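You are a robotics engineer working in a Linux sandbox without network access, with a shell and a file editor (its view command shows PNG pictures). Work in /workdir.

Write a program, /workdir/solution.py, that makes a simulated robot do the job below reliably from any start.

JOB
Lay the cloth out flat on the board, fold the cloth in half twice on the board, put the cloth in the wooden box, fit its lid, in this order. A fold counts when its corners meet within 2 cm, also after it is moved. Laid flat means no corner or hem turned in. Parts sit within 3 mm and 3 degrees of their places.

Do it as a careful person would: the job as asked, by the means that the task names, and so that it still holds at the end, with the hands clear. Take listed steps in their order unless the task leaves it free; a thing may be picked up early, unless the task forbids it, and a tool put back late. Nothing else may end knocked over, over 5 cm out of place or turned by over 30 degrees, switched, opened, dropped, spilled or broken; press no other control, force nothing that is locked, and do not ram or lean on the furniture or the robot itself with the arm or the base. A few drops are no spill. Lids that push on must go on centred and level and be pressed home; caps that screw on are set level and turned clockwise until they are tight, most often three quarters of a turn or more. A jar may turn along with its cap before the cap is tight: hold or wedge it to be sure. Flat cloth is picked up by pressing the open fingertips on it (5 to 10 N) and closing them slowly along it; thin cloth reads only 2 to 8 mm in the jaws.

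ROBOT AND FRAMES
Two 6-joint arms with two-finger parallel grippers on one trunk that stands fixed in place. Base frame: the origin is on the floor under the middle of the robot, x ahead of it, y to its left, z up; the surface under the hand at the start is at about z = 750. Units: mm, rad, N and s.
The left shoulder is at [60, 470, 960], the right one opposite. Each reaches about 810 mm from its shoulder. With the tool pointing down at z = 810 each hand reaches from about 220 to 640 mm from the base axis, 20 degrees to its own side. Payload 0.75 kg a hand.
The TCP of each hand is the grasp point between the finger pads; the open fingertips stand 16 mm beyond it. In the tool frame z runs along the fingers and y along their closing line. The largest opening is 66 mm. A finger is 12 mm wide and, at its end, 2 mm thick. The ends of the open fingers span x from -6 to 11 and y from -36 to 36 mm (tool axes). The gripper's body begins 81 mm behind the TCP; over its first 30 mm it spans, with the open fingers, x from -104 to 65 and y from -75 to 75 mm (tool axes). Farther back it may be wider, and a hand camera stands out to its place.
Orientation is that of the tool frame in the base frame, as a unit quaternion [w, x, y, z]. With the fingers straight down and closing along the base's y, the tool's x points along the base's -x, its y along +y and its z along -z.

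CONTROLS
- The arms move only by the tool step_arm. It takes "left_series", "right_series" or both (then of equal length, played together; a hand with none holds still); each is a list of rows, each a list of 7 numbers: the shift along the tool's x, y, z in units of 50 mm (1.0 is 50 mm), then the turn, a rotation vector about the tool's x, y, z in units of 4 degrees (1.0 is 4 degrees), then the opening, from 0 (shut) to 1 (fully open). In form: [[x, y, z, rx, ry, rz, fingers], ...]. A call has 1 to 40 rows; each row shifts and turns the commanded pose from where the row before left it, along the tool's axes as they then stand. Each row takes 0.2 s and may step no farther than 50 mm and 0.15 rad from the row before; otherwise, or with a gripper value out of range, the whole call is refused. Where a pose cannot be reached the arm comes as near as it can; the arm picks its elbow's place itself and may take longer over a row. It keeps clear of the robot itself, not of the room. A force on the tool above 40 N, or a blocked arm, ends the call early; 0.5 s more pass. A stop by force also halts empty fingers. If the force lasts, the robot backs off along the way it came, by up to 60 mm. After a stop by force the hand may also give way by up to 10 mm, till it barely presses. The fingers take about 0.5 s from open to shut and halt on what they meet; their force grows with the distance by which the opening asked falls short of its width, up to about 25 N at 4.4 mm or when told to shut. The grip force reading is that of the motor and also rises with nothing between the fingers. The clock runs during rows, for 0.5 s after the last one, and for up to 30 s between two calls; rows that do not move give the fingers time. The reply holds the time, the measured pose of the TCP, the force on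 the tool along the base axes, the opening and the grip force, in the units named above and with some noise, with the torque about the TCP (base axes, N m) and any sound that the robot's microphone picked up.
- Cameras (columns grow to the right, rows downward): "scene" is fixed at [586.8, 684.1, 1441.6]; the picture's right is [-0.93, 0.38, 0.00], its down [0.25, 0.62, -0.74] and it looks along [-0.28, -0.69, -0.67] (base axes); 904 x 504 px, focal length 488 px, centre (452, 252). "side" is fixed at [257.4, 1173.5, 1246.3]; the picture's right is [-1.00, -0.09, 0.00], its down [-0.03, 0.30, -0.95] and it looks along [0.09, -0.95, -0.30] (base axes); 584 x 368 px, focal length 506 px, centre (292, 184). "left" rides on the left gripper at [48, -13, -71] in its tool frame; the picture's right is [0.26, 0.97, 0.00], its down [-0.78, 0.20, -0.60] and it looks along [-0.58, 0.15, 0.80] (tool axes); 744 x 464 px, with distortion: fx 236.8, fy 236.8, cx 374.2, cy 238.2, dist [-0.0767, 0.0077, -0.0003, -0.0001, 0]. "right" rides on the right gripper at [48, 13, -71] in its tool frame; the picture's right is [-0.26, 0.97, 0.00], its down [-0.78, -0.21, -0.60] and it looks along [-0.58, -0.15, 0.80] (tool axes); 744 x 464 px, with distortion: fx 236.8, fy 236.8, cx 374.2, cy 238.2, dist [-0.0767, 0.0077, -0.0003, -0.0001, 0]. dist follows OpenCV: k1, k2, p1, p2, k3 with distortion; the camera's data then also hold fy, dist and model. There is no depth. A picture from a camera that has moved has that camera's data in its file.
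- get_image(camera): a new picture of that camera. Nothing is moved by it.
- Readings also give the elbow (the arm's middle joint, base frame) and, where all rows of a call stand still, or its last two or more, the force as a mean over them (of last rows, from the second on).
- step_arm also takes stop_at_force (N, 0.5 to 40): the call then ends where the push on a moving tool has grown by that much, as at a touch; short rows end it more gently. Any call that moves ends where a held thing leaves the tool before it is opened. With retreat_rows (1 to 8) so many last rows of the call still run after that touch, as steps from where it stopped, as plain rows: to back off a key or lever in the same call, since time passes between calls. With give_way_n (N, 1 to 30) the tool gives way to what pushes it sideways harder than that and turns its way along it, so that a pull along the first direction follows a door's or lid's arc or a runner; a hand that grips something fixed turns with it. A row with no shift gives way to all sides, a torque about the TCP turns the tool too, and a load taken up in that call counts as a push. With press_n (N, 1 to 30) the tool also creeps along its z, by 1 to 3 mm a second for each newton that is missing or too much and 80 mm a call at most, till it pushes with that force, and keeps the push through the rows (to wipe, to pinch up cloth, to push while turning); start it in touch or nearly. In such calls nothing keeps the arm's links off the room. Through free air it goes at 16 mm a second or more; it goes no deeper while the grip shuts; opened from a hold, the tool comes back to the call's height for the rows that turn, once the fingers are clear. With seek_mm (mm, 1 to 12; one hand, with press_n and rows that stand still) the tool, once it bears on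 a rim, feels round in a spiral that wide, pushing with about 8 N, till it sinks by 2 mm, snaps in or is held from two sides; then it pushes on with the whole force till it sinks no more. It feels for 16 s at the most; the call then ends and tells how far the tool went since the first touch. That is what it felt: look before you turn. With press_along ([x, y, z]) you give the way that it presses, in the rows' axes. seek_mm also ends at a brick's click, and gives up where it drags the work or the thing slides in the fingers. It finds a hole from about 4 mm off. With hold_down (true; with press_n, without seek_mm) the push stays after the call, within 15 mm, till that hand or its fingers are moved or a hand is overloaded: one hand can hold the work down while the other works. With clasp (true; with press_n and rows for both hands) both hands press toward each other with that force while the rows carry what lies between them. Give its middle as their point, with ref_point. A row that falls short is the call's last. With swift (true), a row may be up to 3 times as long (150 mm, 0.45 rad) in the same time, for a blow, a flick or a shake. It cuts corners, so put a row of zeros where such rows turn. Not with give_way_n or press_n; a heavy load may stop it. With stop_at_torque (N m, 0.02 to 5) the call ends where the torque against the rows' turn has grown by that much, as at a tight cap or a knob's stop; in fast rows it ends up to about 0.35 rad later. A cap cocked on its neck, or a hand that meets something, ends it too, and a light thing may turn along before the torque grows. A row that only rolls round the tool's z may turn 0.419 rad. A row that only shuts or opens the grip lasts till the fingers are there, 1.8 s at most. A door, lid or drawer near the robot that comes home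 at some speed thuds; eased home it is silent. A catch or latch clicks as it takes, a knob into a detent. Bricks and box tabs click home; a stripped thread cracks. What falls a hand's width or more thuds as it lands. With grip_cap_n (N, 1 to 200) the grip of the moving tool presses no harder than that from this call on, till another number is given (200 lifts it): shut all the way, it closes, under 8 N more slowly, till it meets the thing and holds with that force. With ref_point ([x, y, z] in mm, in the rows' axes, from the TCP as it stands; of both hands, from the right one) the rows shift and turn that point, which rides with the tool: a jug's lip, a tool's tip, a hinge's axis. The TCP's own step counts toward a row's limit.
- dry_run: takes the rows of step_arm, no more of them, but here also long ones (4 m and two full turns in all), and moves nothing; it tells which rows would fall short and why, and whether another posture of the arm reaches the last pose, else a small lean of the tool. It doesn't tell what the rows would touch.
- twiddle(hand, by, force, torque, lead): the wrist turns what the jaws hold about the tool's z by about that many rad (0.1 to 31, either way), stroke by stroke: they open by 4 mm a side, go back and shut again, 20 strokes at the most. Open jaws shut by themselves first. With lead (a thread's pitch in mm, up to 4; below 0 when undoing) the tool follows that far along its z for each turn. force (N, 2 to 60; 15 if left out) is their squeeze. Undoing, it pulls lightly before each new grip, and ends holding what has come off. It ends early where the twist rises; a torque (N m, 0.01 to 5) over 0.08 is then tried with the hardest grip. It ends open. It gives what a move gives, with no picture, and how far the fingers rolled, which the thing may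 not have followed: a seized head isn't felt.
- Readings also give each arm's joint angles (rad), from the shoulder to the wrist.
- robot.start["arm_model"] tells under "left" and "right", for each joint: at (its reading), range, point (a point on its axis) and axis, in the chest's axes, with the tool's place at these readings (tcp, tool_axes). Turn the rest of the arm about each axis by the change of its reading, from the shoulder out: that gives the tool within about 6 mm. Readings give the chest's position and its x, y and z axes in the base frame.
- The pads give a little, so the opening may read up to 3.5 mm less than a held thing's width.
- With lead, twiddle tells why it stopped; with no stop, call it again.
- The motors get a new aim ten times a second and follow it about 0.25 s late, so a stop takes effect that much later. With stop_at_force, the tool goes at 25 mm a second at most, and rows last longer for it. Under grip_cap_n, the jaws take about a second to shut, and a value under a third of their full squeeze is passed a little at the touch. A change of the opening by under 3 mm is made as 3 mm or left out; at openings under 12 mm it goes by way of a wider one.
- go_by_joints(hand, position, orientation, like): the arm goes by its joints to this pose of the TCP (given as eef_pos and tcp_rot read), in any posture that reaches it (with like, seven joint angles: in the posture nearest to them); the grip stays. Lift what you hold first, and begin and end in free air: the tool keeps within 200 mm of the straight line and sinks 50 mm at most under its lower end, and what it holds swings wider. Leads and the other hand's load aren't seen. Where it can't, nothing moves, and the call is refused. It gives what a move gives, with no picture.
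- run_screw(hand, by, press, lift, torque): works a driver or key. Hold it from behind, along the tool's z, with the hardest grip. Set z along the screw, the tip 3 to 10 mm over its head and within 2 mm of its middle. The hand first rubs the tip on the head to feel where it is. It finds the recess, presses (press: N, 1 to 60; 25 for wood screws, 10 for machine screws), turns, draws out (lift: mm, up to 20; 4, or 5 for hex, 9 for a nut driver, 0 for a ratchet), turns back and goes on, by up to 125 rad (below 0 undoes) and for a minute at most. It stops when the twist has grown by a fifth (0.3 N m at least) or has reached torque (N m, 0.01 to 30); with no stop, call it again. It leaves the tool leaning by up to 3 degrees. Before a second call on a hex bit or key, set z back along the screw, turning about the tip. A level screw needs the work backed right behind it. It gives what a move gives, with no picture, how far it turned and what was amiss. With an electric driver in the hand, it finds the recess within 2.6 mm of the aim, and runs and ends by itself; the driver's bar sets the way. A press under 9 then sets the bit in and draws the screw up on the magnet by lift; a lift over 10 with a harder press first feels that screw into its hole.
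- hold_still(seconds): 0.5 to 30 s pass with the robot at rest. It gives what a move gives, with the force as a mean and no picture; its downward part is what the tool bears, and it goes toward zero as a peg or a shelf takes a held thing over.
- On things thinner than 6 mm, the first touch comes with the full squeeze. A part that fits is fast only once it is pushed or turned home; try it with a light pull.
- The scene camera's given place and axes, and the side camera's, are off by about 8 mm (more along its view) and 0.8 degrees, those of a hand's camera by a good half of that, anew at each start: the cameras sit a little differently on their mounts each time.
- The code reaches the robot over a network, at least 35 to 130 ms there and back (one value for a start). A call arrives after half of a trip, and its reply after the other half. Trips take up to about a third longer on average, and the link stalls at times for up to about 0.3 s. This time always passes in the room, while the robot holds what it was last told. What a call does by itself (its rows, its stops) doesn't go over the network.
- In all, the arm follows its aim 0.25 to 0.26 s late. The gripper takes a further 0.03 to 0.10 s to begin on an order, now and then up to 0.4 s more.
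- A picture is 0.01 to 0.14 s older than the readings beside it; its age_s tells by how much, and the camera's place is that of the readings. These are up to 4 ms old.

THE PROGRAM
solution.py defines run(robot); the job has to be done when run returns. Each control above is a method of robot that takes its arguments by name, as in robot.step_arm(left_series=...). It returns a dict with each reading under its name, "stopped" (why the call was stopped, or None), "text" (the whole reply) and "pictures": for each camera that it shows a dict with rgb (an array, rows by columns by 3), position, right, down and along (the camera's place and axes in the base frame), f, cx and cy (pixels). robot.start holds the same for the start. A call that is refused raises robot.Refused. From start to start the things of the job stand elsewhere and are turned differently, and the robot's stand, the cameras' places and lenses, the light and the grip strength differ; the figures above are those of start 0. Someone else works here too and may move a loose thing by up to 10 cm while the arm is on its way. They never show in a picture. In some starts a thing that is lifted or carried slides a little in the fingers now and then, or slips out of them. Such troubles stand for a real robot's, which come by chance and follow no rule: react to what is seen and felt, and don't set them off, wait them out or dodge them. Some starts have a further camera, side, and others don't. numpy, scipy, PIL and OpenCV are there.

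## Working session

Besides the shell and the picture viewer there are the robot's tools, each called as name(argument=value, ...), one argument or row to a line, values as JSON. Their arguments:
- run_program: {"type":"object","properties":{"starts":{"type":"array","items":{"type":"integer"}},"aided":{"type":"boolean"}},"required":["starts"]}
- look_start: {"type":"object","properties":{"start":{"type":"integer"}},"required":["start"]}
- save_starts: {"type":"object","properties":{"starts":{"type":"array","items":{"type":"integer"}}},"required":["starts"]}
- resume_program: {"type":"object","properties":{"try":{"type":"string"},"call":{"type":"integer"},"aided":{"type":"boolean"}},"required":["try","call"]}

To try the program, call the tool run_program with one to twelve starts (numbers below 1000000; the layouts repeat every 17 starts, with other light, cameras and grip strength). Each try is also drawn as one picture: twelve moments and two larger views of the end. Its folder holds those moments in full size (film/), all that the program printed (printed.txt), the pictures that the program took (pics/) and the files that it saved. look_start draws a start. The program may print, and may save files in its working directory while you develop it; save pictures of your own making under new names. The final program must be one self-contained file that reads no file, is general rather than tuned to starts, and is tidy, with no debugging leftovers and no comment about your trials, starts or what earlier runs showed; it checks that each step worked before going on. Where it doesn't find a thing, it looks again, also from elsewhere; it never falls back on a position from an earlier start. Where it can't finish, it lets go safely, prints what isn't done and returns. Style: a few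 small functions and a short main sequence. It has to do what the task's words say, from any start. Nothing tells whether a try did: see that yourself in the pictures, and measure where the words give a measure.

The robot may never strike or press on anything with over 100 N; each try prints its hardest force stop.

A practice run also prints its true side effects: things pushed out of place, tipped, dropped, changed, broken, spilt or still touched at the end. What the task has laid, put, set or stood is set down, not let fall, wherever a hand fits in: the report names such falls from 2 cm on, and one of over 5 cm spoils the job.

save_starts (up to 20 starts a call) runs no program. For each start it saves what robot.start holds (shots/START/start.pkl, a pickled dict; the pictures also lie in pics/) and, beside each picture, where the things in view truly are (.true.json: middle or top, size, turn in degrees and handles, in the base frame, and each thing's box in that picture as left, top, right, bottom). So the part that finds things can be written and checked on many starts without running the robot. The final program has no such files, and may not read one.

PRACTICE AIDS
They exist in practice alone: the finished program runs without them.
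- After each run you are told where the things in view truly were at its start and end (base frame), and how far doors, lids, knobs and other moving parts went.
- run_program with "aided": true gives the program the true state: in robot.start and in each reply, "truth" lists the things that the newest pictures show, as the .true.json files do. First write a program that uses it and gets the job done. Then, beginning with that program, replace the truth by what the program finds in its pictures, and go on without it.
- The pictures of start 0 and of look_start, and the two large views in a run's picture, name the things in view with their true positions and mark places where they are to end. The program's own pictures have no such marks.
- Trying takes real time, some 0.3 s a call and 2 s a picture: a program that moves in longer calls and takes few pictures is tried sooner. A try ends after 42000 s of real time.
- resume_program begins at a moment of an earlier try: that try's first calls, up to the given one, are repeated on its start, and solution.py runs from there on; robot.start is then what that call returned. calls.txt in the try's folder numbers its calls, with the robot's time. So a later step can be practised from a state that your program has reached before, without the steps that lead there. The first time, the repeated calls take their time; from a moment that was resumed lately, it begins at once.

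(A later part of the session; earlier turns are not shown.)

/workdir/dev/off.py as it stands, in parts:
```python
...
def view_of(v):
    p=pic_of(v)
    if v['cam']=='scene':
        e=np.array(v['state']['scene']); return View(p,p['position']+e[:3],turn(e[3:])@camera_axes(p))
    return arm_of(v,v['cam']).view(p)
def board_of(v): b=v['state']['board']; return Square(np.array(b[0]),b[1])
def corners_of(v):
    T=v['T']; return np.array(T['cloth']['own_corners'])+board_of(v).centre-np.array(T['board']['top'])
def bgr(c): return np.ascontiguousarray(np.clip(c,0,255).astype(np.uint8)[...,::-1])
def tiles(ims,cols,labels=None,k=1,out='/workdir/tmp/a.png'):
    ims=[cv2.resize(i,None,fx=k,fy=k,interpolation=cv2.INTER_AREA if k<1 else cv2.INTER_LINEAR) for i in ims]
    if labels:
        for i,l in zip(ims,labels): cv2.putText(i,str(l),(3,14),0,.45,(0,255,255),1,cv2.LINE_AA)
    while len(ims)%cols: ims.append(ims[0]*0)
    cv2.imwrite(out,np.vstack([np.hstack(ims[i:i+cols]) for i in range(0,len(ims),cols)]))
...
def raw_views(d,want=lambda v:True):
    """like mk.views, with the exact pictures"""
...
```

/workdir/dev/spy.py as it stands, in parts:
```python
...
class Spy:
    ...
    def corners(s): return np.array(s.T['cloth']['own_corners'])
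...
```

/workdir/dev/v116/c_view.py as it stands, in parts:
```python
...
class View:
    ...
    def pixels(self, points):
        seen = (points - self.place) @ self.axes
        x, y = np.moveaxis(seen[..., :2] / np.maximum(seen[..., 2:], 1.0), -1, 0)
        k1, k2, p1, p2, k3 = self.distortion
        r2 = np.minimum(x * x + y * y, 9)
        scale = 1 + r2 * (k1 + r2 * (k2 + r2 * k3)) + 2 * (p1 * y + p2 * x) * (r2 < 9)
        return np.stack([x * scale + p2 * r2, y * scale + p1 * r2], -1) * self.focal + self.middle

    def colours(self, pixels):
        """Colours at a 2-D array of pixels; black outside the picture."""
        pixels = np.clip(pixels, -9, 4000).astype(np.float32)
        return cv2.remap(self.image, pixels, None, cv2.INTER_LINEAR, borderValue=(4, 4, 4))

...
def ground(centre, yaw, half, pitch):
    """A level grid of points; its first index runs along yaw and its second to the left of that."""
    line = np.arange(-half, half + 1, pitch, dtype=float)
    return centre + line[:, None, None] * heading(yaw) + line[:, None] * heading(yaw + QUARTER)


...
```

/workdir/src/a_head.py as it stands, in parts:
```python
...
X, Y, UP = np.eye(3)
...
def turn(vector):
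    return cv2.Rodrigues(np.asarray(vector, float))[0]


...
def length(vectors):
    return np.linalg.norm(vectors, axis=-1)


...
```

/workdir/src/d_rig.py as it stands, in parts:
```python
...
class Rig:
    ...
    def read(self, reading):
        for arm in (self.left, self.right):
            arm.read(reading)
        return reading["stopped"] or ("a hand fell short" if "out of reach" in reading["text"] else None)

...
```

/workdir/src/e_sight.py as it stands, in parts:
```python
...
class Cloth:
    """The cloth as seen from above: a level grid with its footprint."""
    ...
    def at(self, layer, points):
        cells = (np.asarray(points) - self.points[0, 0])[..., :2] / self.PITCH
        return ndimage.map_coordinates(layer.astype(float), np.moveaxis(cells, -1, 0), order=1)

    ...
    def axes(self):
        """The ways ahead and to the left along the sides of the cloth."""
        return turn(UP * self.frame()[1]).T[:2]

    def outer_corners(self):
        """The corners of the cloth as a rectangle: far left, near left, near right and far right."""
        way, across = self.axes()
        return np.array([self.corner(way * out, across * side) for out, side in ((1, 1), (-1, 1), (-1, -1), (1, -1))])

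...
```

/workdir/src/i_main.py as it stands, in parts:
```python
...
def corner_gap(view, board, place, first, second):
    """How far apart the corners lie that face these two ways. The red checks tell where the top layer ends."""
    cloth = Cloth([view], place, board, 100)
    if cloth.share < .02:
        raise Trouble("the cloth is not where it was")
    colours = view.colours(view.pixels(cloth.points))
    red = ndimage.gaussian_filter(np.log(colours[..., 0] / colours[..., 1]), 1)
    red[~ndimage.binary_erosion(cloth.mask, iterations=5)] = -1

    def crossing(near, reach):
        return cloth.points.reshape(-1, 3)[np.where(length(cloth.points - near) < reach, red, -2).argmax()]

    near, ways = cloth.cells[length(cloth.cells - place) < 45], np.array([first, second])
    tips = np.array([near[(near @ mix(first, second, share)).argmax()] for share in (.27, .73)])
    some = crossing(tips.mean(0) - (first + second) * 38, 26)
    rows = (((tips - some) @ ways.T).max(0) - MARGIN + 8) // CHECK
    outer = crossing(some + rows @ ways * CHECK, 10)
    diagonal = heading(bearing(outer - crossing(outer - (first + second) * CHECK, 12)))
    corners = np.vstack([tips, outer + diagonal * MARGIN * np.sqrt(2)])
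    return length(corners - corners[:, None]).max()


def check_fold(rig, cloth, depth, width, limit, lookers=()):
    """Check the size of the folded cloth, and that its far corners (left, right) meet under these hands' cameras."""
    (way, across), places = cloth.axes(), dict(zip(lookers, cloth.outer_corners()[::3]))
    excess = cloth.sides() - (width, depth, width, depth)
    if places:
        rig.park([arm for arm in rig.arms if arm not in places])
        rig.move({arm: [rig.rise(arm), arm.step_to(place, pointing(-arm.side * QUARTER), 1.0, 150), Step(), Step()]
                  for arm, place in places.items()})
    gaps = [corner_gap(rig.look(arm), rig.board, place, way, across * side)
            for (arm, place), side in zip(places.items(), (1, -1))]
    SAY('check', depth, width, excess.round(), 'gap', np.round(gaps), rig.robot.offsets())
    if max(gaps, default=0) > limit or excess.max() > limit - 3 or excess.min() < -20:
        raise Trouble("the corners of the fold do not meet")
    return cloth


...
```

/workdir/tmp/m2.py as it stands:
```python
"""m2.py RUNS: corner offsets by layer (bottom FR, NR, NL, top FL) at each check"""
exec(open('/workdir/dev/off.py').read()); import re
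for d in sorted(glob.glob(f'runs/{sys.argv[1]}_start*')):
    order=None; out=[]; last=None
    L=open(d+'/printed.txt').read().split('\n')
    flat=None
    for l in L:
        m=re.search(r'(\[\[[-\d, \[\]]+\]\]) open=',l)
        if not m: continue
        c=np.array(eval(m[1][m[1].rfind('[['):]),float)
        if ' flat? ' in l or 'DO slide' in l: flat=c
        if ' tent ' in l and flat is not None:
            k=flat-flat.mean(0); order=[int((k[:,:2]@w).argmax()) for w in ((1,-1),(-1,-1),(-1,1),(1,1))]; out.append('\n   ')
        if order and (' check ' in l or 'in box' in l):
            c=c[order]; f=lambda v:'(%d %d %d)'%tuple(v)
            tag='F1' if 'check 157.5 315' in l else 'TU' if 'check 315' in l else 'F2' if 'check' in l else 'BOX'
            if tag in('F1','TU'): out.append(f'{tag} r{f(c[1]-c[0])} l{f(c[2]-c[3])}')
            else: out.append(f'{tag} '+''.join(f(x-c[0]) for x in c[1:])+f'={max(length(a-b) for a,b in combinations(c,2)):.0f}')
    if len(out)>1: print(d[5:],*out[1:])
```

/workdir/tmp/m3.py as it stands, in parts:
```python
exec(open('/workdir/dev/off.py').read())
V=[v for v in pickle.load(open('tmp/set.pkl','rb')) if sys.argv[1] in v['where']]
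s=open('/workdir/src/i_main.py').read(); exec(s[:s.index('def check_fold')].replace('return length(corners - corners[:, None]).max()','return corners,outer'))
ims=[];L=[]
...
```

run_program(
  starts=[48,49,50,51,52,53,54,56,57,58,59,60],
  aided=true,
)

```text
start 48: the program ran to its end; ended at 2056 s after 1005 calls; force stops 0; side effects: none; picture: runs/118_start48/film.png
truly, at the start (base frame, mm): cloth middle [447.0, 299.0, 764.0], its own corners [[394.0, 377.0, 747.0], [351.0, 290.0, 753.0], [552.0, 300.0, 747.0], [452.0, 386.0, 748.0]], 26% lying open; board top [450.0, -93.0, 753.0], turned -93.0 degrees; cloth box top [342.0, -438.0, 753.0], turned -93.0 degrees; wooden lid middle [626.0, -522.0, 769.0], turned -92.0 degrees; wooden box middle [342.0, -438.0, 769.0], turned -93.0 degrees
truly, at the end (base frame, mm): cloth middle [451.0, -40.0, 757.0], its own corners [[510.0, -200.0, 753.0], [498.0, -202.0, 754.0], [536.0, 106.0, 753.0], [539.0, 105.0, 765.0]], 50% lying open; board top [450.0, -93.0, 753.0], turned -93.0 degrees; cloth box top [342.0, -438.0, 753.0], turned -93.0 degrees; wooden lid middle [626.0, -522.0, 769.0], turned -92.0 degrees; sage jar middle [806.0, -267.0, 794.0], turned -90.0 degrees; myrrh jar middle [826.0, 143.0, 785.0], turned -113.0 degrees; wooden box middle [342.0, -438.0, 769.0], turned -93.0 degrees; juniper jar middle [836.0, 41.0, 794.0], turned -105.0 degrees; laurel jar middle [820.0, -142.0, 785.0], turned -93.0 degrees; clove jar middle [831.0, 238.0, 802.0], turned -98.0 degrees; cassia jar middle [821.0, -356.0, 802.0], turned -112.0 degrees; benzoin jar middle [839.0, -44.0, 802.0], turned -75.0 degrees; sandal jar middle [854.0, 322.0, 794.0], turned -92.0 degrees; orris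 jar middle [816.0, -454.0, 785.0], turned -105.0 degrees

start 49: the program ran to its end; ended at 1409 s after 719 calls; force stops 1, the hardest at 40 N; side effects: none; picture: runs/118_start49/film.png
truly, at the start (base frame, mm): cloth middle [402.0, 185.0, 754.0], its own corners [[368.0, 258.0, 737.0], [312.0, 191.0, 746.0], [514.0, 163.0, 737.0], [408.0, 263.0, 738.0]], 25% lying open; board top [374.0, -134.0, 742.0], turned -94.0 degrees; cloth box top [259.0, -473.0, 742.0], turned -95.0 degrees; wooden lid middle [501.0, -542.0, 758.0], turned -176.0 degrees; wooden box middle [259.0, -473.0, 758.0], turned -95.0 degrees
truly, at the end (base frame, mm): cloth middle [261.0, -466.0, 746.0], its own corners [[341.0, -393.0, 748.0], [342.0, -391.0, 747.0], [327.0, -392.0, 748.0], [328.0, -391.0, 746.0]], 27% lying open; board top [374.0, -134.0, 742.0], turned -94.0 degrees; cloth box top [261.0, -474.0, 742.0], turned -96.0 degrees; wooden lid middle [501.0, -542.0, 758.0], turned -176.0 degrees; wooden box middle [261.0, -474.0, 758.0], turned -96.0 degrees; sage jar middle [727.0, -315.0, 783.0], turned -92.0 degrees; cassia jar middle [740.0, -403.0, 791.0], turned -113.0 degrees; orris jar middle [733.0, -502.0, 774.0], turned -106.0 degrees

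start 50: the program ran to its end; ended at 1816 s after 911 calls; force stops 0; side effects: none; picture: runs/118_start50/film.png
truly, at the start (base frame, mm): cloth middle [297.0, 347.0, 748.0], its own corners [[271.0, 459.0, 732.0], [210.0, 374.0, 740.0], [396.0, 288.0, 732.0], [329.0, 429.0, 732.0]], 28% lying open; board top [384.0, -2.0, 737.0], turned -84.0 degrees; cloth box top [331.0, -359.0, 737.0], turned -84.0 degrees; wooden lid middle [613.0, -424.0, 753.0], turned -168.0 degrees; wooden box middle [331.0, -359.0, 753.0], turned -84.0 degrees
truly, at the end (base frame, mm): cloth middle [469.0, 71.0, 740.0], its own corners [[547.0, -81.0, 747.0], [529.0, 222.0, 757.0], [531.0, 228.0, 750.0], [552.0, -78.0, 738.0]], 51% lying open; board top [384.0, -2.0, 737.0], turned -84.0 degrees; cloth box top [331.0, -360.0, 737.0], turned -84.0 degrees; wooden lid middle [613.0, -424.0, 753.0], turned -168.0 degrees; myrrh jar middle [719.0, 291.0, 769.0], turned -104.0 degrees; juniper jar middle [744.0, 192.0, 778.0], turned -96.0 degrees; clove jar middle [709.0, 385.0, 786.0], turned -89.0 degrees; sage jar middle [762.0, -118.0, 778.0], turned -81.0 degrees; benzoin jar middle [761.0, 108.0, 786.0], turned -66.0 degrees; laurel jar middle [757.0, 8.0, 769.0], turned -84.0 degrees; cassia jar middle [791.0, -202.0, 786.0], turned -103.0 degrees; sandal jar middle [718.0, 472.0, 778.0], turned -83.0 degrees; wooden box middle [331.0, -360.0, 753.0], turned -84.0 degrees; orris jar middle [801.0, -301.0, 769.0], turned -96.0 degrees; vetiver jar middle [812.0, -396.0, 778.0], turned -105.0 degrees

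start 51: the program ran to its end; ended at 1438 s after 645 calls; force stops 0; side effects: paste cloth is still touched; picture: runs/118_start51/film.png
truly, at the start (base frame, mm): cloth middle [456.0, 279.0, 762.0], its own corners [[426.0, 346.0, 742.0], [372.0, 281.0, 748.0], [552.0, 269.0, 743.0], [464.0, 349.0, 743.0]], 23% lying open; board top [398.0, -69.0, 747.0], turned -91.0 degrees; cloth box top [301.0, -417.0, 747.0], turned -91.0 degrees; wooden lid middle [562.0, -417.0, 763.0], turned -73.0 degrees; wooden box middle [301.0, -417.0, 764.0], turned -91.0 degrees; sage jar middle [760.0, -232.0, 788.0], turned -89.0 degrees; cassia jar middle [777.0, -320.0, 796.0], turned -110.0 degrees
truly, at the end (base frame, mm): cloth middle [332.0, 35.0, 758.0], its own corners [[225.0, 105.0, 748.0], [267.0, -124.0, 748.0], [233.0, 89.0, 748.0], [517.0, 123.0, 761.0]], 38% lying open; board top [398.0, -69.0, 747.0], turned -91.0 degrees; cloth box top [301.0, -417.0, 747.0], turned -91.0 degrees; wooden lid middle [562.0, -417.0, 763.0], turned -73.0 degrees; wooden box middle [301.0, -417.0, 764.0], turned -91.0 degrees

start 52: the program ran to its end; ended at 1848 s after 938 calls; force stops 0; side effects: none; picture: runs/118_start52/film.png
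truly, at the start (base frame, mm): cloth middle [467.0, 290.0, 765.0], its own corners [[428.0, 353.0, 748.0], [372.0, 285.0, 758.0], [579.0, 273.0, 748.0], [468.0, 366.0, 750.0]], 26% lying open; board top [436.0, -49.0, 754.0], turned -91.0 degrees; cloth box top [339.0, -397.0, 753.0], turned -91.0 degrees; wooden lid middle [606.0, -396.0, 769.0], turned 99.0 degrees; wooden box middle [339.0, -397.0, 770.0], turned -91.0 degrees
truly, at the end (base frame, mm): cloth middle [345.0, -393.0, 759.0], its own corners [[401.0, -314.0, 763.0], [410.0, -305.0, 762.0], [415.0, -306.0, 758.0], [401.0, -318.0, 764.0]], 27% lying open; board top [436.0, -49.0, 754.0], turned -91.0 degrees; cloth box top [339.0, -397.0, 753.0], turned -91.0 degrees; wooden lid middle [340.0, -396.0, 807.0], turned 89.0 degrees; wooden box middle [339.0, -397.0, 770.0], turned -91.0 degrees

start 53: the program ran to its end; ended at 1762 s after 825 calls; force stops 0; side effects: none; picture: runs/118_start53/film.png
truly, at the start (base frame, mm): cloth middle [427.0, 351.0, 759.0], its own corners [[405.0, 417.0, 737.0], [342.0, 364.0, 745.0], [535.0, 308.0, 738.0], [442.0, 409.0, 737.0]], 22% lying open; board top [421.0, -32.0, 743.0], turned -91.0 degrees; cloth box top [324.0, -381.0, 743.0], turned -91.0 degrees; wooden lid middle [600.0, -383.0, 759.0], turned -117.0 degrees; wooden box middle [324.0, -381.0, 759.0], turned -91.0 degrees
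truly, at the end (base frame, mm): cloth middle [336.0, -371.0, 749.0], its own corners [[411.0, -299.0, 747.0], [406.0, -301.0, 751.0], [418.0, -306.0, 743.0], [417.0, -311.0, 745.0]], 24% lying open; board top [421.0, -32.0, 743.0], turned -91.0 degrees; cloth box top [325.0, -381.0, 743.0], turned -91.0 degrees; wooden lid middle [326.0, -381.0, 797.0], turned -91.0 degrees; wooden box middle [325.0, -381.0, 759.0], turned -91.0 degrees

start 54: the program ran to its end; ended at 1415 s after 755 calls; force stops 0; side effects: none; picture: runs/118_start54/film.png
truly, at the start (base frame, mm): cloth middle [487.0, 199.0, 754.0], its own corners [[453.0, 255.0, 733.0], [396.0, 208.0, 742.0], [607.0, 171.0, 733.0], [484.0, 267.0, 735.0]], 25% lying open; board top [454.0, -141.0, 738.0], turned -91.0 degrees; cloth box top [360.0, -490.0, 738.0], turned -91.0 degrees; wooden lid middle [607.0, -522.0, 754.0], turned 91.0 degrees; wooden box middle [360.0, -490.0, 754.0], turned -91.0 degrees
truly, at the end (base frame, mm): cloth middle [421.0, -104.0, 743.0], its own corners [[488.0, -268.0, 743.0], [483.0, -257.0, 739.0], [497.0, 55.0, 742.0], [502.0, 42.0, 750.0]], 48% lying open; board top [454.0, -141.0, 738.0], turned -91.0 degrees; cloth box top [360.0, -490.0, 738.0], turned -91.0 degrees; wooden lid middle [607.0, -522.0, 754.0], turned 91.0 degrees; wooden box middle [360.0, -490.0, 754.0], turned -91.0 degrees; sage jar middle [817.0, -301.0, 779.0], turned -88.0 degrees; myrrh jar middle [821.0, 110.0, 770.0], turned -110.0 degrees; juniper jar middle [834.0, 9.0, 779.0], turned -102.0 degrees; laurel jar middle [826.0, -175.0, 770.0], turned -91.0 degrees; clove jar middle [822.0, 205.0, 787.0], turned -96.0 degrees; cassia jar middle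 [835.0, -388.0, 787.0], turned -110.0 degrees; benzoin jar middle [841.0, -77.0, 787.0], turned -73.0 degrees; sandal jar middle [841.0, 290.0, 779.0], turned -90.0 degrees; orris jar middle [834.0, -487.0, 770.0], turned -103.0 degrees

start 56: the program ran to its end; ended at 1422 s after 674 calls; force stops 0; side effects: paste cloth is still touched; picture: runs/118_start56/film.png
truly, at the start (base frame, mm): cloth middle [425.0, 282.0, 747.0], its own corners [[371.0, 321.0, 732.0], [341.0, 250.0, 734.0], [534.0, 302.0, 732.0], [398.0, 356.0, 734.0]], 24% lying open; board top [431.0, -74.0, 737.0], turned -85.0 degrees; cloth box top [370.0, -430.0, 737.0], turned -85.0 degrees; wooden lid middle [656.0, -426.0, 753.0], turned 100.0 degrees; wooden box middle [370.0, -430.0, 753.0], turned -85.0 degrees
truly, at the end (base frame, mm): cloth middle [490.0, -31.0, 742.0], its own corners [[529.0, -202.0, 753.0], [324.0, -75.0, 742.0], [451.0, 76.0, 738.0], [479.0, 12.0, 739.0]], 60% lying open; board top [431.0, -74.0, 737.0], turned -85.0 degrees; cloth box top [370.0, -427.0, 737.0], turned -86.0 degrees; wooden lid middle [656.0, -426.0, 753.0], turned 100.0 degrees; sage jar middle [807.0, -199.0, 778.0], turned -83.0 degrees; laurel jar middle [805.0, -73.0, 769.0], turned -86.0 degrees; juniper jar middle [796.0, 111.0, 778.0], turned -97.0 degrees; myrrh jar middle [773.0, 211.0, 769.0], turned -105.0 degrees; benzoin jar middle [810.0, 27.0, 786.0], turned -68.0 degrees; cassia jar middle [834.0, -284.0, 786.0], turned -104.0 degrees; clove jar middle [765.0, 305.0, 786.0], turned -90.0 degrees; wooden box middle [370.0, -427.0, 753.0], turned -86.0 degrees; orris jar middle [842.0, -383.0, 769.0], turned -97.0 degrees; sandal jar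 middle [776.0, 392.0, 778.0], turned -85.0 degrees; vetiver jar middle [850.0, -478.0, 778.0], turned -106.0 degrees

start 57: the program ran to its end; ended at 1709 s after 824 calls; force stops 0; side effects: none; picture: runs/118_start57/film.png
truly, at the start (base frame, mm): cloth middle [356.0, 301.0, 757.0], its own corners [[333.0, 369.0, 737.0], [271.0, 315.0, 748.0], [458.0, 265.0, 737.0], [373.0, 369.0, 740.0]], 23% lying open; board top [438.0, -94.0, 742.0], turned -84.0 degrees; cloth box top [384.0, -452.0, 742.0], turned -84.0 degrees; wooden lid middle [663.0, -409.0, 758.0], turned -90.0 degrees; wooden box middle [384.0, -452.0, 758.0], turned -84.0 degrees
truly, at the end (base frame, mm): cloth middle [451.0, -44.0, 745.0], its own corners [[511.0, 119.0, 743.0], [522.0, 109.0, 743.0], [534.0, -192.0, 759.0], [527.0, -191.0, 753.0]], 50% lying open; board top [438.0, -94.0, 742.0], turned -84.0 degrees; cloth box top [384.0, -452.0, 742.0], turned -84.0 degrees; wooden lid middle [663.0, -409.0, 758.0], turned -90.0 degrees; myrrh jar middle [774.0, 197.0, 774.0], turned -104.0 degrees; sage jar middle [817.0, -212.0, 783.0], turned -82.0 degrees; juniper jar middle [799.0, 98.0, 783.0], turned -96.0 degrees; clove jar middle [765.0, 291.0, 791.0], turned -89.0 degrees; laurel jar middle [812.0, -86.0, 774.0], turned -84.0 degrees; benzoin jar middle [815.0, 14.0, 791.0], turned -67.0 degrees; wooden box middle [384.0, -452.0, 758.0], turned -84.0 degrees; cassia jar middle [845.0, -297.0, 791.0], turned -103.0 degrees; sandal jar middle [774.0, 378.0, 783.0], turned -83.0 degrees; orris jar middle [855.0, -395.0, 774.0], turned -96.0 degrees

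start 58: the program ran to its end; ended at 1419 s after 711 calls; force stops 0; side effects: paste cloth is still touched; picture: runs/118_start58/film.png
truly, at the start (base frame, mm): cloth middle [321.0, 296.0, 768.0], its own corners [[306.0, 359.0, 750.0], [242.0, 328.0, 756.0], [417.0, 240.0, 751.0], [363.0, 367.0, 751.0]], 25% lying open; board top [369.0, -66.0, 755.0], turned -90.0 degrees; cloth box top [282.0, -415.0, 755.0], turned -90.0 degrees; wooden lid middle [532.0, -469.0, 771.0], turned 93.0 degrees; wooden box middle [282.0, -415.0, 772.0], turned -90.0 degrees
truly, at the end (base frame, mm): cloth middle [393.0, -39.0, 758.0], its own corners [[252.0, -198.0, 756.0], [535.0, -193.0, 763.0], [543.0, 122.0, 757.0], [263.0, 106.0, 756.0]], 92% lying open; board top [369.0, -66.0, 755.0], turned -90.0 degrees; cloth box top [282.0, -415.0, 755.0], turned -90.0 degrees; wooden lid middle [532.0, -469.0, 771.0], turned 93.0 degrees; sage jar middle [733.0, -223.0, 796.0], turned -88.0 degrees; laurel jar middle [741.0, -98.0, 787.0], turned -91.0 degrees; juniper jar middle [749.0, 86.0, 796.0], turned -102.0 degrees; myrrh jar middle [735.0, 188.0, 787.0], turned -110.0 degrees; benzoin jar middle [756.0, 1.0, 804.0], turned -73.0 degrees; cassia jar middle [752.0, -311.0, 804.0], turned -109.0 degrees; clove jar middle [735.0, 282.0, 804.0], turned -95.0 degrees; orris jar middle [751.0, -409.0, 787.0], turned -102.0 degrees; wooden box middle [282.0, -415.0, 772.0], turned -90.0 degrees; sandal jar middle [754.0, 368.0, 796.0], turned -90.0 degrees; vetiver jar middle [751.0, -505.0, 796.0], turned -111.0 degrees

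start 59: the program ran to its end; ended at 1561 s after 780 calls; force stops 0; side effects: none; picture: runs/118_start59/film.png
truly, at the start (base frame, mm): cloth middle [284.0, 316.0, 758.0], its own corners [[249.0, 375.0, 741.0], [190.0, 321.0, 752.0], [388.0, 296.0, 741.0], [300.0, 394.0, 742.0]], 23% lying open; board top [380.0, -14.0, 747.0], turned -86.0 degrees; cloth box top [314.0, -369.0, 747.0], turned -86.0 degrees; wooden lid middle [559.0, -381.0, 763.0], turned 7.0 degrees; wooden box middle [314.0, -369.0, 763.0], turned -86.0 degrees
truly, at the end (base frame, mm): cloth middle [318.0, -367.0, 751.0], its own corners [[372.0, -278.0, 757.0], [376.0, -279.0, 753.0], [381.0, -285.0, 750.0], [385.0, -282.0, 748.0]], 27% lying open; board top [380.0, -14.0, 747.0], turned -86.0 degrees; cloth box top [313.0, -368.0, 747.0], turned -86.0 degrees; wooden lid middle [312.0, -367.0, 801.0], turned 4.0 degrees; wooden box middle [313.0, -368.0, 763.0], turned -86.0 degrees

start 60: the program ran to its end; ended at 1718 s after 823 calls; force stops 0; side effects: none; picture: runs/118_start60/film.png
truly, at the start (base frame, mm): cloth middle [389.0, 301.0, 761.0], its own corners [[349.0, 350.0, 747.0], [296.0, 307.0, 746.0], [491.0, 280.0, 744.0], [386.0, 388.0, 744.0]], 29% lying open; board top [394.0, -67.0, 749.0], turned -89.0 degrees; cloth box top [312.0, -419.0, 749.0], turned -89.0 degrees; wooden lid middle [577.0, -407.0, 765.0], turned 165.0 degrees; wooden box middle [312.0, -419.0, 765.0], turned -89.0 degrees
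truly, at the end (base frame, mm): cloth middle [445.0, 76.0, 755.0], its own corners [[519.0, 144.0, 750.0], [513.0, 145.0, 750.0], [526.0, 138.0, 756.0], [516.0, 154.0, 763.0]], 24% lying open; board top [394.0, -67.0, 749.0], turned -89.0 degrees; cloth box top [312.0, -419.0, 749.0], turned -89.0 degrees; wooden lid middle [577.0, -407.0, 765.0], turned 165.0 degrees; myrrh jar middle [752.0, 197.0, 781.0], turned -109.0 degrees; juniper jar middle [769.0, 96.0, 790.0], turned -100.0 degrees; clove jar middle [750.0, 291.0, 798.0], turned -94.0 degrees; wooden box middle [312.0, -419.0, 765.0], turned -89.0 degrees; benzoin jar middle [779.0, 11.0, 798.0], turned -71.0 degrees; sandal jar middle [767.0, 377.0, 790.0], turned -88.0 degrees; laurel jar middle [767.0, -88.0, 781.0], turned -89.0 degrees
```

```bash
cd /workdir; cat > py <<'E'
#!/bin/bash
cd /workdir; ./pz "$@" | sed -E 's/!the_fingers_did_not_catch_the_cloth/!nc/g; s/ !going_on_from_the_pose_as_read:_it_found//g; s/\| Traceback most recent call last: //; s/!a_hand_lost_its_hold/!lost/g; s/\| held ([-0-9]+ [-0-9]+) \[[^|!]*/h \1 /g; s/\| lower \[[^]]*\] ?//g; s/!a_hand_does_not_reach_the_place_that_it_/!reach/g; s/!the_corners_of_the_fold_do_not_meet/!MEET/g; s/!the_(left|right)_hand_/!\1_/g; s/OFF \[([0-9]+ ){5}([0-9]+)\]/OFF \2/g; s/\| in box [0-9.]+ ([0-9]+) \[[^]]*\]/box \1/g; s/ ([A-Za-z]{2}) ([0-9]+)/ \1\2/g'
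E
./py 118
```

```text
48: SH ST HE99 SL98 SL99 G1.7 L12 L0 G1.7 h 28 -2 h 27 -31 
   #146 chk [2 -0 5 -2] gap [8 30] OFF [3 5] !MEET UN HE !a_hand_fell_short HE HE HE ST HE80 PU82 PU84 PU89 PU90 PU95 PU96 SL98 SL97 G2 L16 L-2 G1.7 h 31 -2 h 23 -31 
   #395 chk [0 1 5 3] gap [5 15] OFF [14 17] TU50 
   #417 chk [-1 8 -0 -1] gap [] OFF [16 16] L-2 G2.6 h 39 -24 
   #461 chk [-1 -2 -5 -7] gap [9] OFF 15 L5 G5.3 G4 box 95 OFF 22 
   #532 chk [-6 -21 1 -5] gap [39] OFF 22 !MEET UN SH SH HE ST ST80 PU84 PU85 PU86 SC SL82 SL86 SL83 cr81 PU89 cl78 PU91 PU92 PU94 PU95 SL97 TU96 PU98 SC SL97 SL98 SL99 cl89 PU96 PU96 SL97 PU100 SL99 G1.7 L14 L-2 G2 h 23 -2 h 33 -33 
   #1000 chk [3 -2 -2 3] gap [20 18] OFF [12 12] !MEET !SystemError t=2055
49: SH SH ST ST HE82 SL83 PU86 PU89 SL88 cr79 PU86 SL75 TU78 SL79 PU85 PU86 SL87 cr72 PU82 SL80 cl76 PU85 SL86 TU75 SL60 SL69 PU83 PU87 PU88 SC SL84 SL89 SL94 PU96 PU97 SL97 G1.8 L-11 L-11 L-11 L-9 L-3 G1.9 h 24 -6 h 25 -33 
   #563 chk [4 -3 -1 -4] gap [6 1] OFF [5 5] TU49 
   #585 chk [-1 -2 1 -10] gap [] OFF [4 4] L-7 L-5 G2.7 h 35 -22 
   #636 chk [-8 -5 -2 -7] gap [4] OFF 17 L-11 L-7 L-1 G4.5 G4.3 box 89 OFF 15 
   #717 chk [-2 3 2 2] gap [29] OFF 15 !MEET !SystemError t=1408
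50: SH ST ST SH ST ST HE93 PU94 PU96 PU97 SL94 cr86 PU95 SL93 PU96 SL97 PU98 G1.8 L8 L3 G1.8 h 21 -7 h 38 -28 
   #303 chk [3 -1 6 -5] gap [3 13] OFF [5 8] TU49 
   #325 chk [-2 -2 -4 -7] gap [] OFF [5 9] L-34 L6 G2.4 h 34 -29 
   #376 chk [-0 -4 -1 -1] gap [8] OFF 19 L-20 L-6 L0 G4.5 G4.5 box 85 OFF 20 
   #457 chk [-3 0 -3 -1] gap [25] OFF 20 !MEET UN HE ST ST ST SH HE ST96 SL93 PU95 PU97 SC SL94 SL97 SL97 cl89 PU96 PU97 TU97 SC SL92 SL93 SL93 cl81 PU94 PU95 SL96 PU97 SL94 PU94 PU96 G1.8 L30 L8 L-1 G1.8 h 18 -9 h 36 -31 
   #910 chk [8 -2 2 -7] gap [34 7] OFF [9 10] !MEET !SystemError t=1816
51: SH SH ST ST ST ST82 PU83 PU87 PU90 SC SL92 SL94 cl85 PU98 TU92 PU99 PU100 SL99 SL98 G2 L24 L-5 G1.6 h 24 -6 h 25 -37 
   #334 chk [7 1 1 0] gap [28 14] OFF [13 24] !MEET UN HE HE HE HE ST SH !lost SH ST ST ST ST ST SH ST ST ST ST !SystemError t=1437
52: SH SH ST ST HE92 PU92 PU91 SL91 cr80 PU89 cl74 PU87 PU90 SL88 TU81 PU89 PU90 SC SL89 SL89 PU89 PU89 TU76 PU86 PU94 PU92 SL88 cl78 PU92 PU94 SL91 TU82 PU95 PU95 PU95 SL95 PU95 G2 L0 G2 h 13 -3 h 31 -21 
   #523 chk [8 0 0 -9] gap [23 30] OFF [4 18] !MEET UN HE HE HE HE HE SH !nc HE HE90 PU97 SL96 G2 L4 L-1 G2 h 15 -8 h 26 -27 
   #765 chk [-1 3 1 -3] gap [4 5] OFF [4 5] TU50 
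   #787 chk [0 4 -5 -3] gap [] OFF [3 3] L8 L-6 L-5 G2.7 h 23 -33 
   #835 chk [2 3 1 3] gap [6] OFF 9 L-5 G4.7 G4.3 box 100 OFF 18 
   #907 chk [3 2 -0 6] gap [14] OFF 18 | lid at [-0.4 -0.3 0.5] 40.9 | lid at [-0.5 -0 -1.9] 38.5 t=1843
53: SH ST ST ST ST ST68 PU80 PU80 PU85 PU86 SC SL89 SL92 SL93 cr85 PU96 PU97 SL96 PU98 SL96 PU97 G1.9 L3 G1.9 h 22 -2 h 35 -25 
   #321 chk [0 -1 2 0] gap [3 13] OFF [3 15] TU48 
   #343 chk [-3 1 -3 -5] gap [] OFF [2 15] L10 L-4 G2.7 h 27 -25 
   #390 chk [0 -1 4 2] gap [21] OFF 19 !MEET UN SH ST ST ST ST SH ST89 SL97 PU97 SL97 cr90 PU97 SL98 G1.9 L9 L7 L3 L4 L3 G2 h 32 -12 h 35 -38 
   #661 chk [-3 -1 1 -1] gap [6 11] OFF [7 10] TU49 
   #683 chk [-2 1 -3 -5] gap [] OFF [5 11] L4 G2.7 h 21 -31 
   #726 chk [1 2 2 -0] gap [10] OFF 12 L8 G4.6 G3.6 box 93 OFF 16 
   #796 chk [-1 2 0 -1] gap [8] OFF 16 | lid at [-0.3 -0 -0.6] 39.2 | lid at [-1.6 2.9 0.2] 40 t=1758
54: SH ST ST90 PU93 PU94 PU93 PU95 PU95 PU !a_hand_fell_short 95 SL94 TU95 SL93 PU94 PU96 PU97 PU98 SL98 SL97 G2 L-35 L-3 G1.7 h 21 -4 h 20 -30 
   #300 chk [-1 -3 1 -2] gap [16 10] OFF [5 9] !MEET UN HE HE87 SL88 PU90 PU90 PU91 SC SL89 SL89 SL91 SL89 cr77 PU87 SL86 TU88 SL90 PU92 PU92 PU92 SL92 cr78 PU95 PU96 SL98 SL99 SL98 G0 G2.5 G2.5 !right_missed_its_corner UN86 PU97 SL98 SL97 G2.2 L-33 L-8 L-3 G2 h 26 -3 h 34 -17 
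   #752 chk [6 0 -9 -5] gap [17 3] OFF [12 16] !MEET !SystemError t=1414
56: SH !nc HE HE HE HE89 PU97 SL97 PU99 SL98 G1.8 L16 L0 G0.5 L15 L1 G0 L9 L2 G2.1 h 26 -18 h -7 -35 !right_holds_its_corner_badly UN97 SL98 SL97 SL98 PU100 G1.8 L13 L2 G1.8 h 17 -6 h 28 -32 
   #341 chk [5 -1 -1 -11] gap [12 11] OFF [6 10] TU49 
   #363 chk [-3 5 2 -2] gap [] OFF [9 12] L-23 L-2 G2.6 h 31 -17 
   #414 chk [5 2 -1 0] gap [16] OFF 15 L-14 L-4 G4.4 G4.4 box 95 OFF 21 
   #493 chk [2 3 -0 -16] gap [24] OFF 21 !MEET UN SH ST ST ST ST SH ST HE !SystemError t=1421
57: SH ST ST HE95 SL95 PU94 PU94 PU96 PU97 SL100 SL97 PU97 G1.9 L10 L3 L3 G1.9 h 25 -2 h 22 -35 
   #255 chk [-1 1 -1 -1] gap [8 13] OFF [3 5] TU50 
   #277 chk [2 -1 -5 -6] gap [] OFF [4 6] L1 G2.6 h 32 -29 
   #323 chk [1 -4 -3 1] gap [10] OFF 10 L1 G4.6 G4.3 box 98 OFF 22 
   #395 chk [-15 0 -9 1] gap [47] OFF 22 !MEET UN SH ST HE HE HE HE HE SH !nc ST HE82 PU84 PU85 SC SL80 SL94 SL91 cl82 PU87 PU90 PU90 PU92 SL94 TU97 SL98 SL95 PU96 G1.9 L14 L3 G1.9 h 26 -2 h 24 -31 
   #822 chk [-3 0 -2 -0] gap [18 19] OFF [9 14] !MEET !SystemError t=1709
58: SH ST ST ST ST SH ST HE HE HE96 SC SL93 SL97 SL96 cr86 PU97 cl83 PU96 PU96 TU96 PU98 PU99 SC SL96 SL97 SL98 cr83 PU95 SL97 cl85 PU95 SL97 SL98 G1.9 L21 L-3 G1.9 h 21 -4 h 38 -34 
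   #491 chk [-2 -3 -3 -2] gap [4 18] OFF [7 8] !MEET UN HE HE HE94 PU94 PU95 SL96 cr81 PU97 SL97 SL96 PU98 G1.9 L8 L2 G1.9 h 18 -2 h 24 -25 
   #696 chk [-3 -1 -6 -10] gap [8 40] OFF [18 21] !MEET UN HE !SystemError t=1418
59: SH ST HE HE HE97 SL95 cr86 PU100 SL99 SL99 G2 L14 L0 G2 h 28 -8 h 15 -2 
   #218 chk [-1 -8 -1 -16] gap [6 10] OFF [6 48] TU46 
   #240 chk [-11 6 -3 -4] gap [] OFF [4 47] L13 L-2 G2.5 h 46 -28 
   #290 chk [-8 -13 -2 1] gap [18] OFF 47 !MEET UN SH ST HE HE79 PU82 PU88 PU89 SC SL87 SL74 SL69 SL61 HE90 PU90 PU90 TU91 PU93 TU94 PU98 SL99 SL98 PU100 G1.8 L28 L-3 G2 h 22 -14 h 36 -47 
   #602 chk [-1 1 9 -5] gap [5 4] OFF [6 8] TU49 
   #624 chk [-1 2 -2 -3] gap [] OFF [6 7] L10 L-2 G2.7 h 26 -17 
   #669 chk [7 1 -3 5] gap [5] OFF 10 L8 G4.3 G3.8 box 101 OFF 16 box 89 OFF 16 
   #752 chk [4 2 4 2] gap [4] OFF 16 | lid at [-0.3 -0.2 -1.2] 40.7 | lid at [1.7 -3.2 -0.9] 41 t=1557
60: SH ST HE92 PU91 SL92 cr86 PU94 PU96 SL96 PU97 SL95 PU96 G2 L-2 G2 h 17 -4 h 26 -13 
   #218 chk [3 2 -1 -2] gap [12 7] OFF [5 6] TU50 
   #241 chk [-1 4 -2 -3] gap [] OFF [4 5] L-1 G2.7 h 22 -19 
   #286 chk [8 3 1 1] gap [18] OFF 11 !MEET UN SH SH SH SH HE HE HE HE99 SL98 G1.7 L6 L3 G2 h 10 -4 h 29 -17 
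   #484 chk [-3 -3 -1 -9] gap [6 8] OFF [4 9] TU47 
   #506 chk [-7 5 -8 -2] gap [] OFF [3 5] L8 L-1 G2.7 h 25 -28 
   #552 chk [-8 5 -22 6] gap [26] OFF 22 !MEET UN SH ST HE89 PU97 PU99 SL99 cr90 PU95 PU99 SL100 SL99 G2 L9 L0 G2 h 17 -6 h 33 -31 
   #754 chk [-1 -5 -3 -13] gap [12 8] OFF [9 10] TU47 
   #777 chk [-10 7 -4 2] gap [] OFF [8 12] L4 G2.7 h 25 -19 
   #821 chk [-2 5 -5 7] gap [19] OFF 20 !MEET !SystemError t=1717
```

```bash
cd /workdir
cat > tmp/n0.py <<'E'
"""collect close-ups with the survey cloth before them"""
exec(open('/workdir/dev/off.py').read())
out=[]
for d in sorted(glob.glob(f'runs/{sys.argv[1]}_start*')):
    V=list(raw_views(d[5:],lambda v:v['where'].endswith(('survey/look','check_fold/look','settle/look_down/look'))))
    for i,v in enumerate(V):
        if 'check_fold' in v['where']:
            j=i
            while 'check_fold' in V[j]['where']: j-=1
            box='settle' in V[j]['where']; S=V[j-(2 if box else 1):j+1]
            C=Cloth([view_of(s) for s in S],np.array(v['T']['cloth']['centre']),board_of(v),200 if box else 300)
            side=1 if box or v['cam']=='left' else -1; a,b=C.axes()
            v.update(kind='B' if box else 'F1' if C.share>.38 else 'F2',place=C.outer_corners()[0 if side>0 else 3],a=a,b=b*side); out.append(v)
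pickle.dump(out,open(f'tmp/cu{sys.argv[1]}.pkl','wb')); print(len(out))
E
cat > tmp/n1.py <<'E'
"""n1.py RUN kinds: gap estimator tiles"""
exec(open('/workdir/dev/off.py').read())
s=open('/workdir/src/i_main.py').read(); exec(s[:s.index('def check_fold')].replace('return length(corners - corners[:, None]).max()','return corners,outer,cloth'))
ims=[];L=[];E=[]
for v in sum((pickle.load(open(f,'rb')) for f in sorted(glob.glob(f'tmp/cu{sys.argv[1]}.pkl'))),[]):
    if v['kind'] not in sys.argv[2]: continue
    view=view_of(v); c=corners_of(v); B=board_of(v); cen=v['place']; near=c[length(c-cen)<110]
    R,dot,C=corner_gap(view,B,cen,v['a'],v['b'])
    f=lambda P:max([int(length(a-b)) for a,b in combinations(P,2)] or [0]); E.append(f(R)-f(near))
    if len(sys.argv)>3 and abs(E[-1])<int(sys.argv[3]): continue
    cen=cen-(v['a']+v['b'])*22
    pts=ground(cen,B.yaw+np.pi,54,.6); im=bgr(view.colours(view.pixels(pts))); m=C.at(C.mask,pts)>.5; im[m&~ndimage.binary_erosion(m,border_value=1)]=(0,220,220)
    def mark(q,col):
        q2=view.place+(q-view.place)*(cen[2]-view.place[2])/(q[2]-view.place[2])
        u=(((q2-cen)@turn(UP*(B.yaw+np.pi)))[:2]+54)/.6
        cv2.circle(im,(int(u[1]),int(u[0])),2,col,-1)
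    for q in near: mark(q,(255,0,0))
    for q in [*R,dot]: mark(q,(0,200,0))
    ims.append(im); L.append(f"{v['d'][-2:]} {v['kind']} {v['n']} t{f(near)}/{f(near[:,:2])} e{f(R)}")
print(len(ims),np.mean(E),np.std(E),sorted(E)); tiles(ims,9,L,1.0)
E
python tmp/n0.py 118; python tmp/n1.py 118 F1F2B 6
```

```text
67
21 -1.0895522388059702 7.829777342450149 [-38, -20, -13, -12, -11, -11, -11, -11, -10, -8, -8, -8, -6, -5, -4, -4, -4, -4, -4, -4, -3, -3, -3, -3, -2, -2, -1, -1, -1, -1, 0, 0, 1, 1, 1, 1, 1, 1, 1, 1, 1, 1, 2, 2, 2, 2, 2, 2, 3, 3, 3, 3, 4, 4, 4, 5, 5, 5, 5, 6, 8, 8, 9, 9, 9, 10, 18]
```

View /workdir/tmp/a.png

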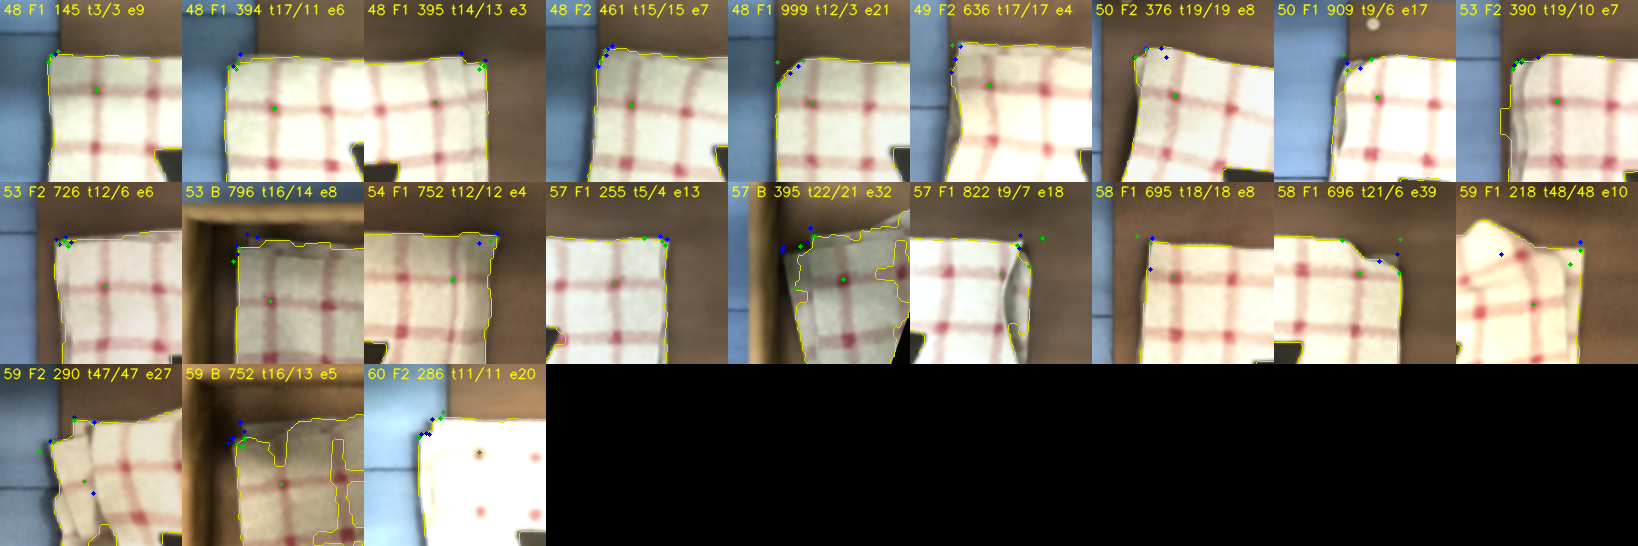

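```bash
cd /workdir && python tmp/m2.py 118 | grep F2 | sed 's/F1 r.*TU/TU/'; cat > tmp/n2.py <<'E'
"""n2.py RUNS: top-bottom offset through pick-up and stow, in the holding hand's axes"""
import sys,re,glob,numpy as np,itertools
for d in sorted(glob.glob(f'/workdir/runs/{sys.argv[1]}_start*')):
    o=[];last=''
    for blk in re.split(r'\n(?=\d)',open(d+'/log.txt').read()):
        h=blk.split('\n')[0]; m=re.search(r'cloth (\[\[.*?\]\])',blk)
        w=re.search(r'(pick_up|stow|settle)\S*',h)
        if w and m:
            c=np.array(eval(m[1]),float); k=w[0].split('/'); t=k[0][0].upper()+''.join(x[0] for x in k[1:] if x not in('anchor','take_layers'))
            v=int(max(np.linalg.norm(a-b) for a,b in itertools.combinations(c,2)))
            if v!=last or t=='Sc': o.append(f'{t}{v}')
            last=v
        elif not w and o:
            if any(x.startswith('Sc') for x in o): print(d[-11:-8],d[-2:],h.split()[0],*o)
            o=[];last=''
E
python tmp/n2.py '11[68]'
```

```text
    TU r(-13 9 5) l(-8 -8 12) F2 (-12 9 2)(-2 3 1)(-6 5 5)=15 BOX (-18 14 0)(-4 7 0)(-14 9 5)=23 F2 (-18 14 0)(-4 7 0)(-14 9 5)=23 
118_start49 TU r(1 3 3) l(1 -4 1) F2 (1 1 2)(-15 7 1)(-8 4 2)=17 BOX (-1 -2 1)(-14 0 -1)(-15 -1 1)=15 F2 (-1 -2 1)(-14 0 -1)(-15 -1 1)=15
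118_start50 TU r(-8 -5 1) l(-4 -3 1) F2 (-5 -3 1)(-7 16 0)(-1 9 0)=19 BOX (-4 -10 1)(-10 6 3)(-15 6 6)=20 F2 (-4 -10 1)(-10 6 3)(-15 6 6)=20 
    TU r(3 0 2) l(1 3 1) F2 (2 0 2)(-3 -1 5)(1 -8 4)=9 BOX (-4 1 4)(-13 -8 5)(-13 -12 6)=19 F2 (-4 1 4)(-13 -8 5)(-13 -12 6)=19
118_start53 TU r(-2 4 15) l(-2 0 2) F2 (-2 5 3)(1 4 7)(2 -5 19)=20 
    TU r(1 -11 2) l(3 4 3) F2 (1 -5 2)(-3 0 8)(-2 -6 11)=13 BOX (-2 -6 2)(-7 6 4)(-12 5 8)=16 F2 (-2 -6 2)(-7 6 4)(-12 5 8)=16
    TU r(-7 7 0) l(-4 -11 3) F2 (-6 5 0)(-11 10 1)(-8 13 3)=16 BOX (-3 1 0)(-17 2 3)(-21 4 4)=22 F2 (-3 1 0)(-17 2 3)(-21 4 4)=22
118_start57 TU r(-4 5 2) l(-1 -4 1) F2 (-3 3 1)(0 -4 5)(1 -5 7)=11 BOX (-3 0 1)(11 -16 7)(3 -15 8)=22 F2 (-3 0 1)(11 -16 7)(3 -15 8)=22 
118_start59 TU r(-46 -12 0) l(-2 4 2) F2 (-45 -14 2)(-16 15 7)(-3 -9 11)=47 
    TU r(-1 -2 6) l(4 -6 3) F2 (-1 -4 1)(0 5 3)(3 5 5)=11 BOX (-4 -2 3)(-9 4 6)(-13 5 9)=17 BOX (-5 -3 2)(-10 3 5)(-13 4 9)=16 F2 (-5 -3 2)(-10 3 5)(-13 4 9)=16
118_start60 TU r(0 1 4) l(4 3 1) F2 (1 2 2)(0 6 5)(9 -1 4)=11 
    TU r(-3 2 0) l(-3 4 2) F2 (-2 3 2)(6 -3 2)(6 -17 9)=23 
    TU r(7 0 4) l(5 11 -3) F2 (6 -1 0)(3 9 13)(13 -7 6)=20
116 34 470 Ppp6 Pdp7 Pp6 Ppp8 Pt<dp6 Pt7 Pts8 Pp7 P14 Sc11 Sc14 Sl12 Sl15 Sp16 Sl17
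116 39 406 Ppp14 Pdp15 Pp14 Ptp15 Pt<dp13 Pt<dp14 Pt<dp15 Pt14 Pts13 Pp12 Pc13 Pc14 P15 P23 Sc21 Sc22 Sl21 Sl34 Sl17 Spp16 Sdp18 Sl17
116 45 494 Ppp17 Pdp16 Pp15 Pp16 Ppp18 Pto17 Pt<dp14 Pt15 Pts14 Pp15 Pc14 Pc13 P14 Ps12 P18 Sc19 Sc21 Sl38 Sl21
116 46 545 Pp25 Ppp28 Pdp27 Pp49 Ppp50 Pt<dp51 Pt<dp50 Pt51 Pc48 P49 Ps50 P48 Sc47 Sc47 Sl35 Sl39
116 47 411 Ppp12 Pdp11 Pp12 Pp11 Ppp12 Pt<dp19 Pt10 Pc9 Pc10 P18 Sc19 Sc17 Sl14 Sl12
118 48 530 Ppc15 Ppp14 Pdp13 Pt<dp14 Pt<dp15 Pt22 Pp21 Pc23 Pc24 P23 Ps22 P32 Sc35 Sc31 Sl22
118 49 715 Ppp15 Pdp16 Pp15 Ppp14 Pt<dp15 Pt<dp14 Pt15 Pt11 Pc12 Pc13 P10 Sc9 Sc10 Sl9 Sl11 Sl15
118 50 455 Ppp18 Pdp16 Pp17 Pt<dp18 Pt<dp17 Pt<dp16 Pt<dp18 Pt22 Ps21 P22 Sc23 Sc25 Sl24 Sl20
118 52 905 Ppp9 Pp10 Ppc9 Pt<dp7 Pt<dp8 Pt7 Pc8 Pc7 P13 Sc11 Sc11 Sl9 Sl18
118 53 794 Ppc12 Ppp13 Pdp14 Pp13 Ppc14 Ppp16 Pt22 Pts26 Pc22 Ps17 P19 Sc17 Sc18 Sl19 Sl16
118 56 491 Ppp15 Pdp14 Pp15 Pt<dp14 Pt<dp15 Pt<dp14 Pt<dp16 Pt20 Pc21 Pc22 P23 Pp22 Sc22 Sc22 Sl20 Sl21
118 57 393 Ppp11 Pp10 Ppp11 Pt<dp15 Pt<dp14 Pt13 Pt12 Pts13 Pp12 Pc14 Pc13 P14 Ps12 P27 Sc27 Sc25 Sl24 Sl22
118 59 750 Ppp9 Pp10 Pt<dp15 Pt16 Pt13 Pc14 P19 Sc19 Sc17 Sl18 Sl23 Sl16 Sdp15 Sdp16 Sl15 Sl16
```

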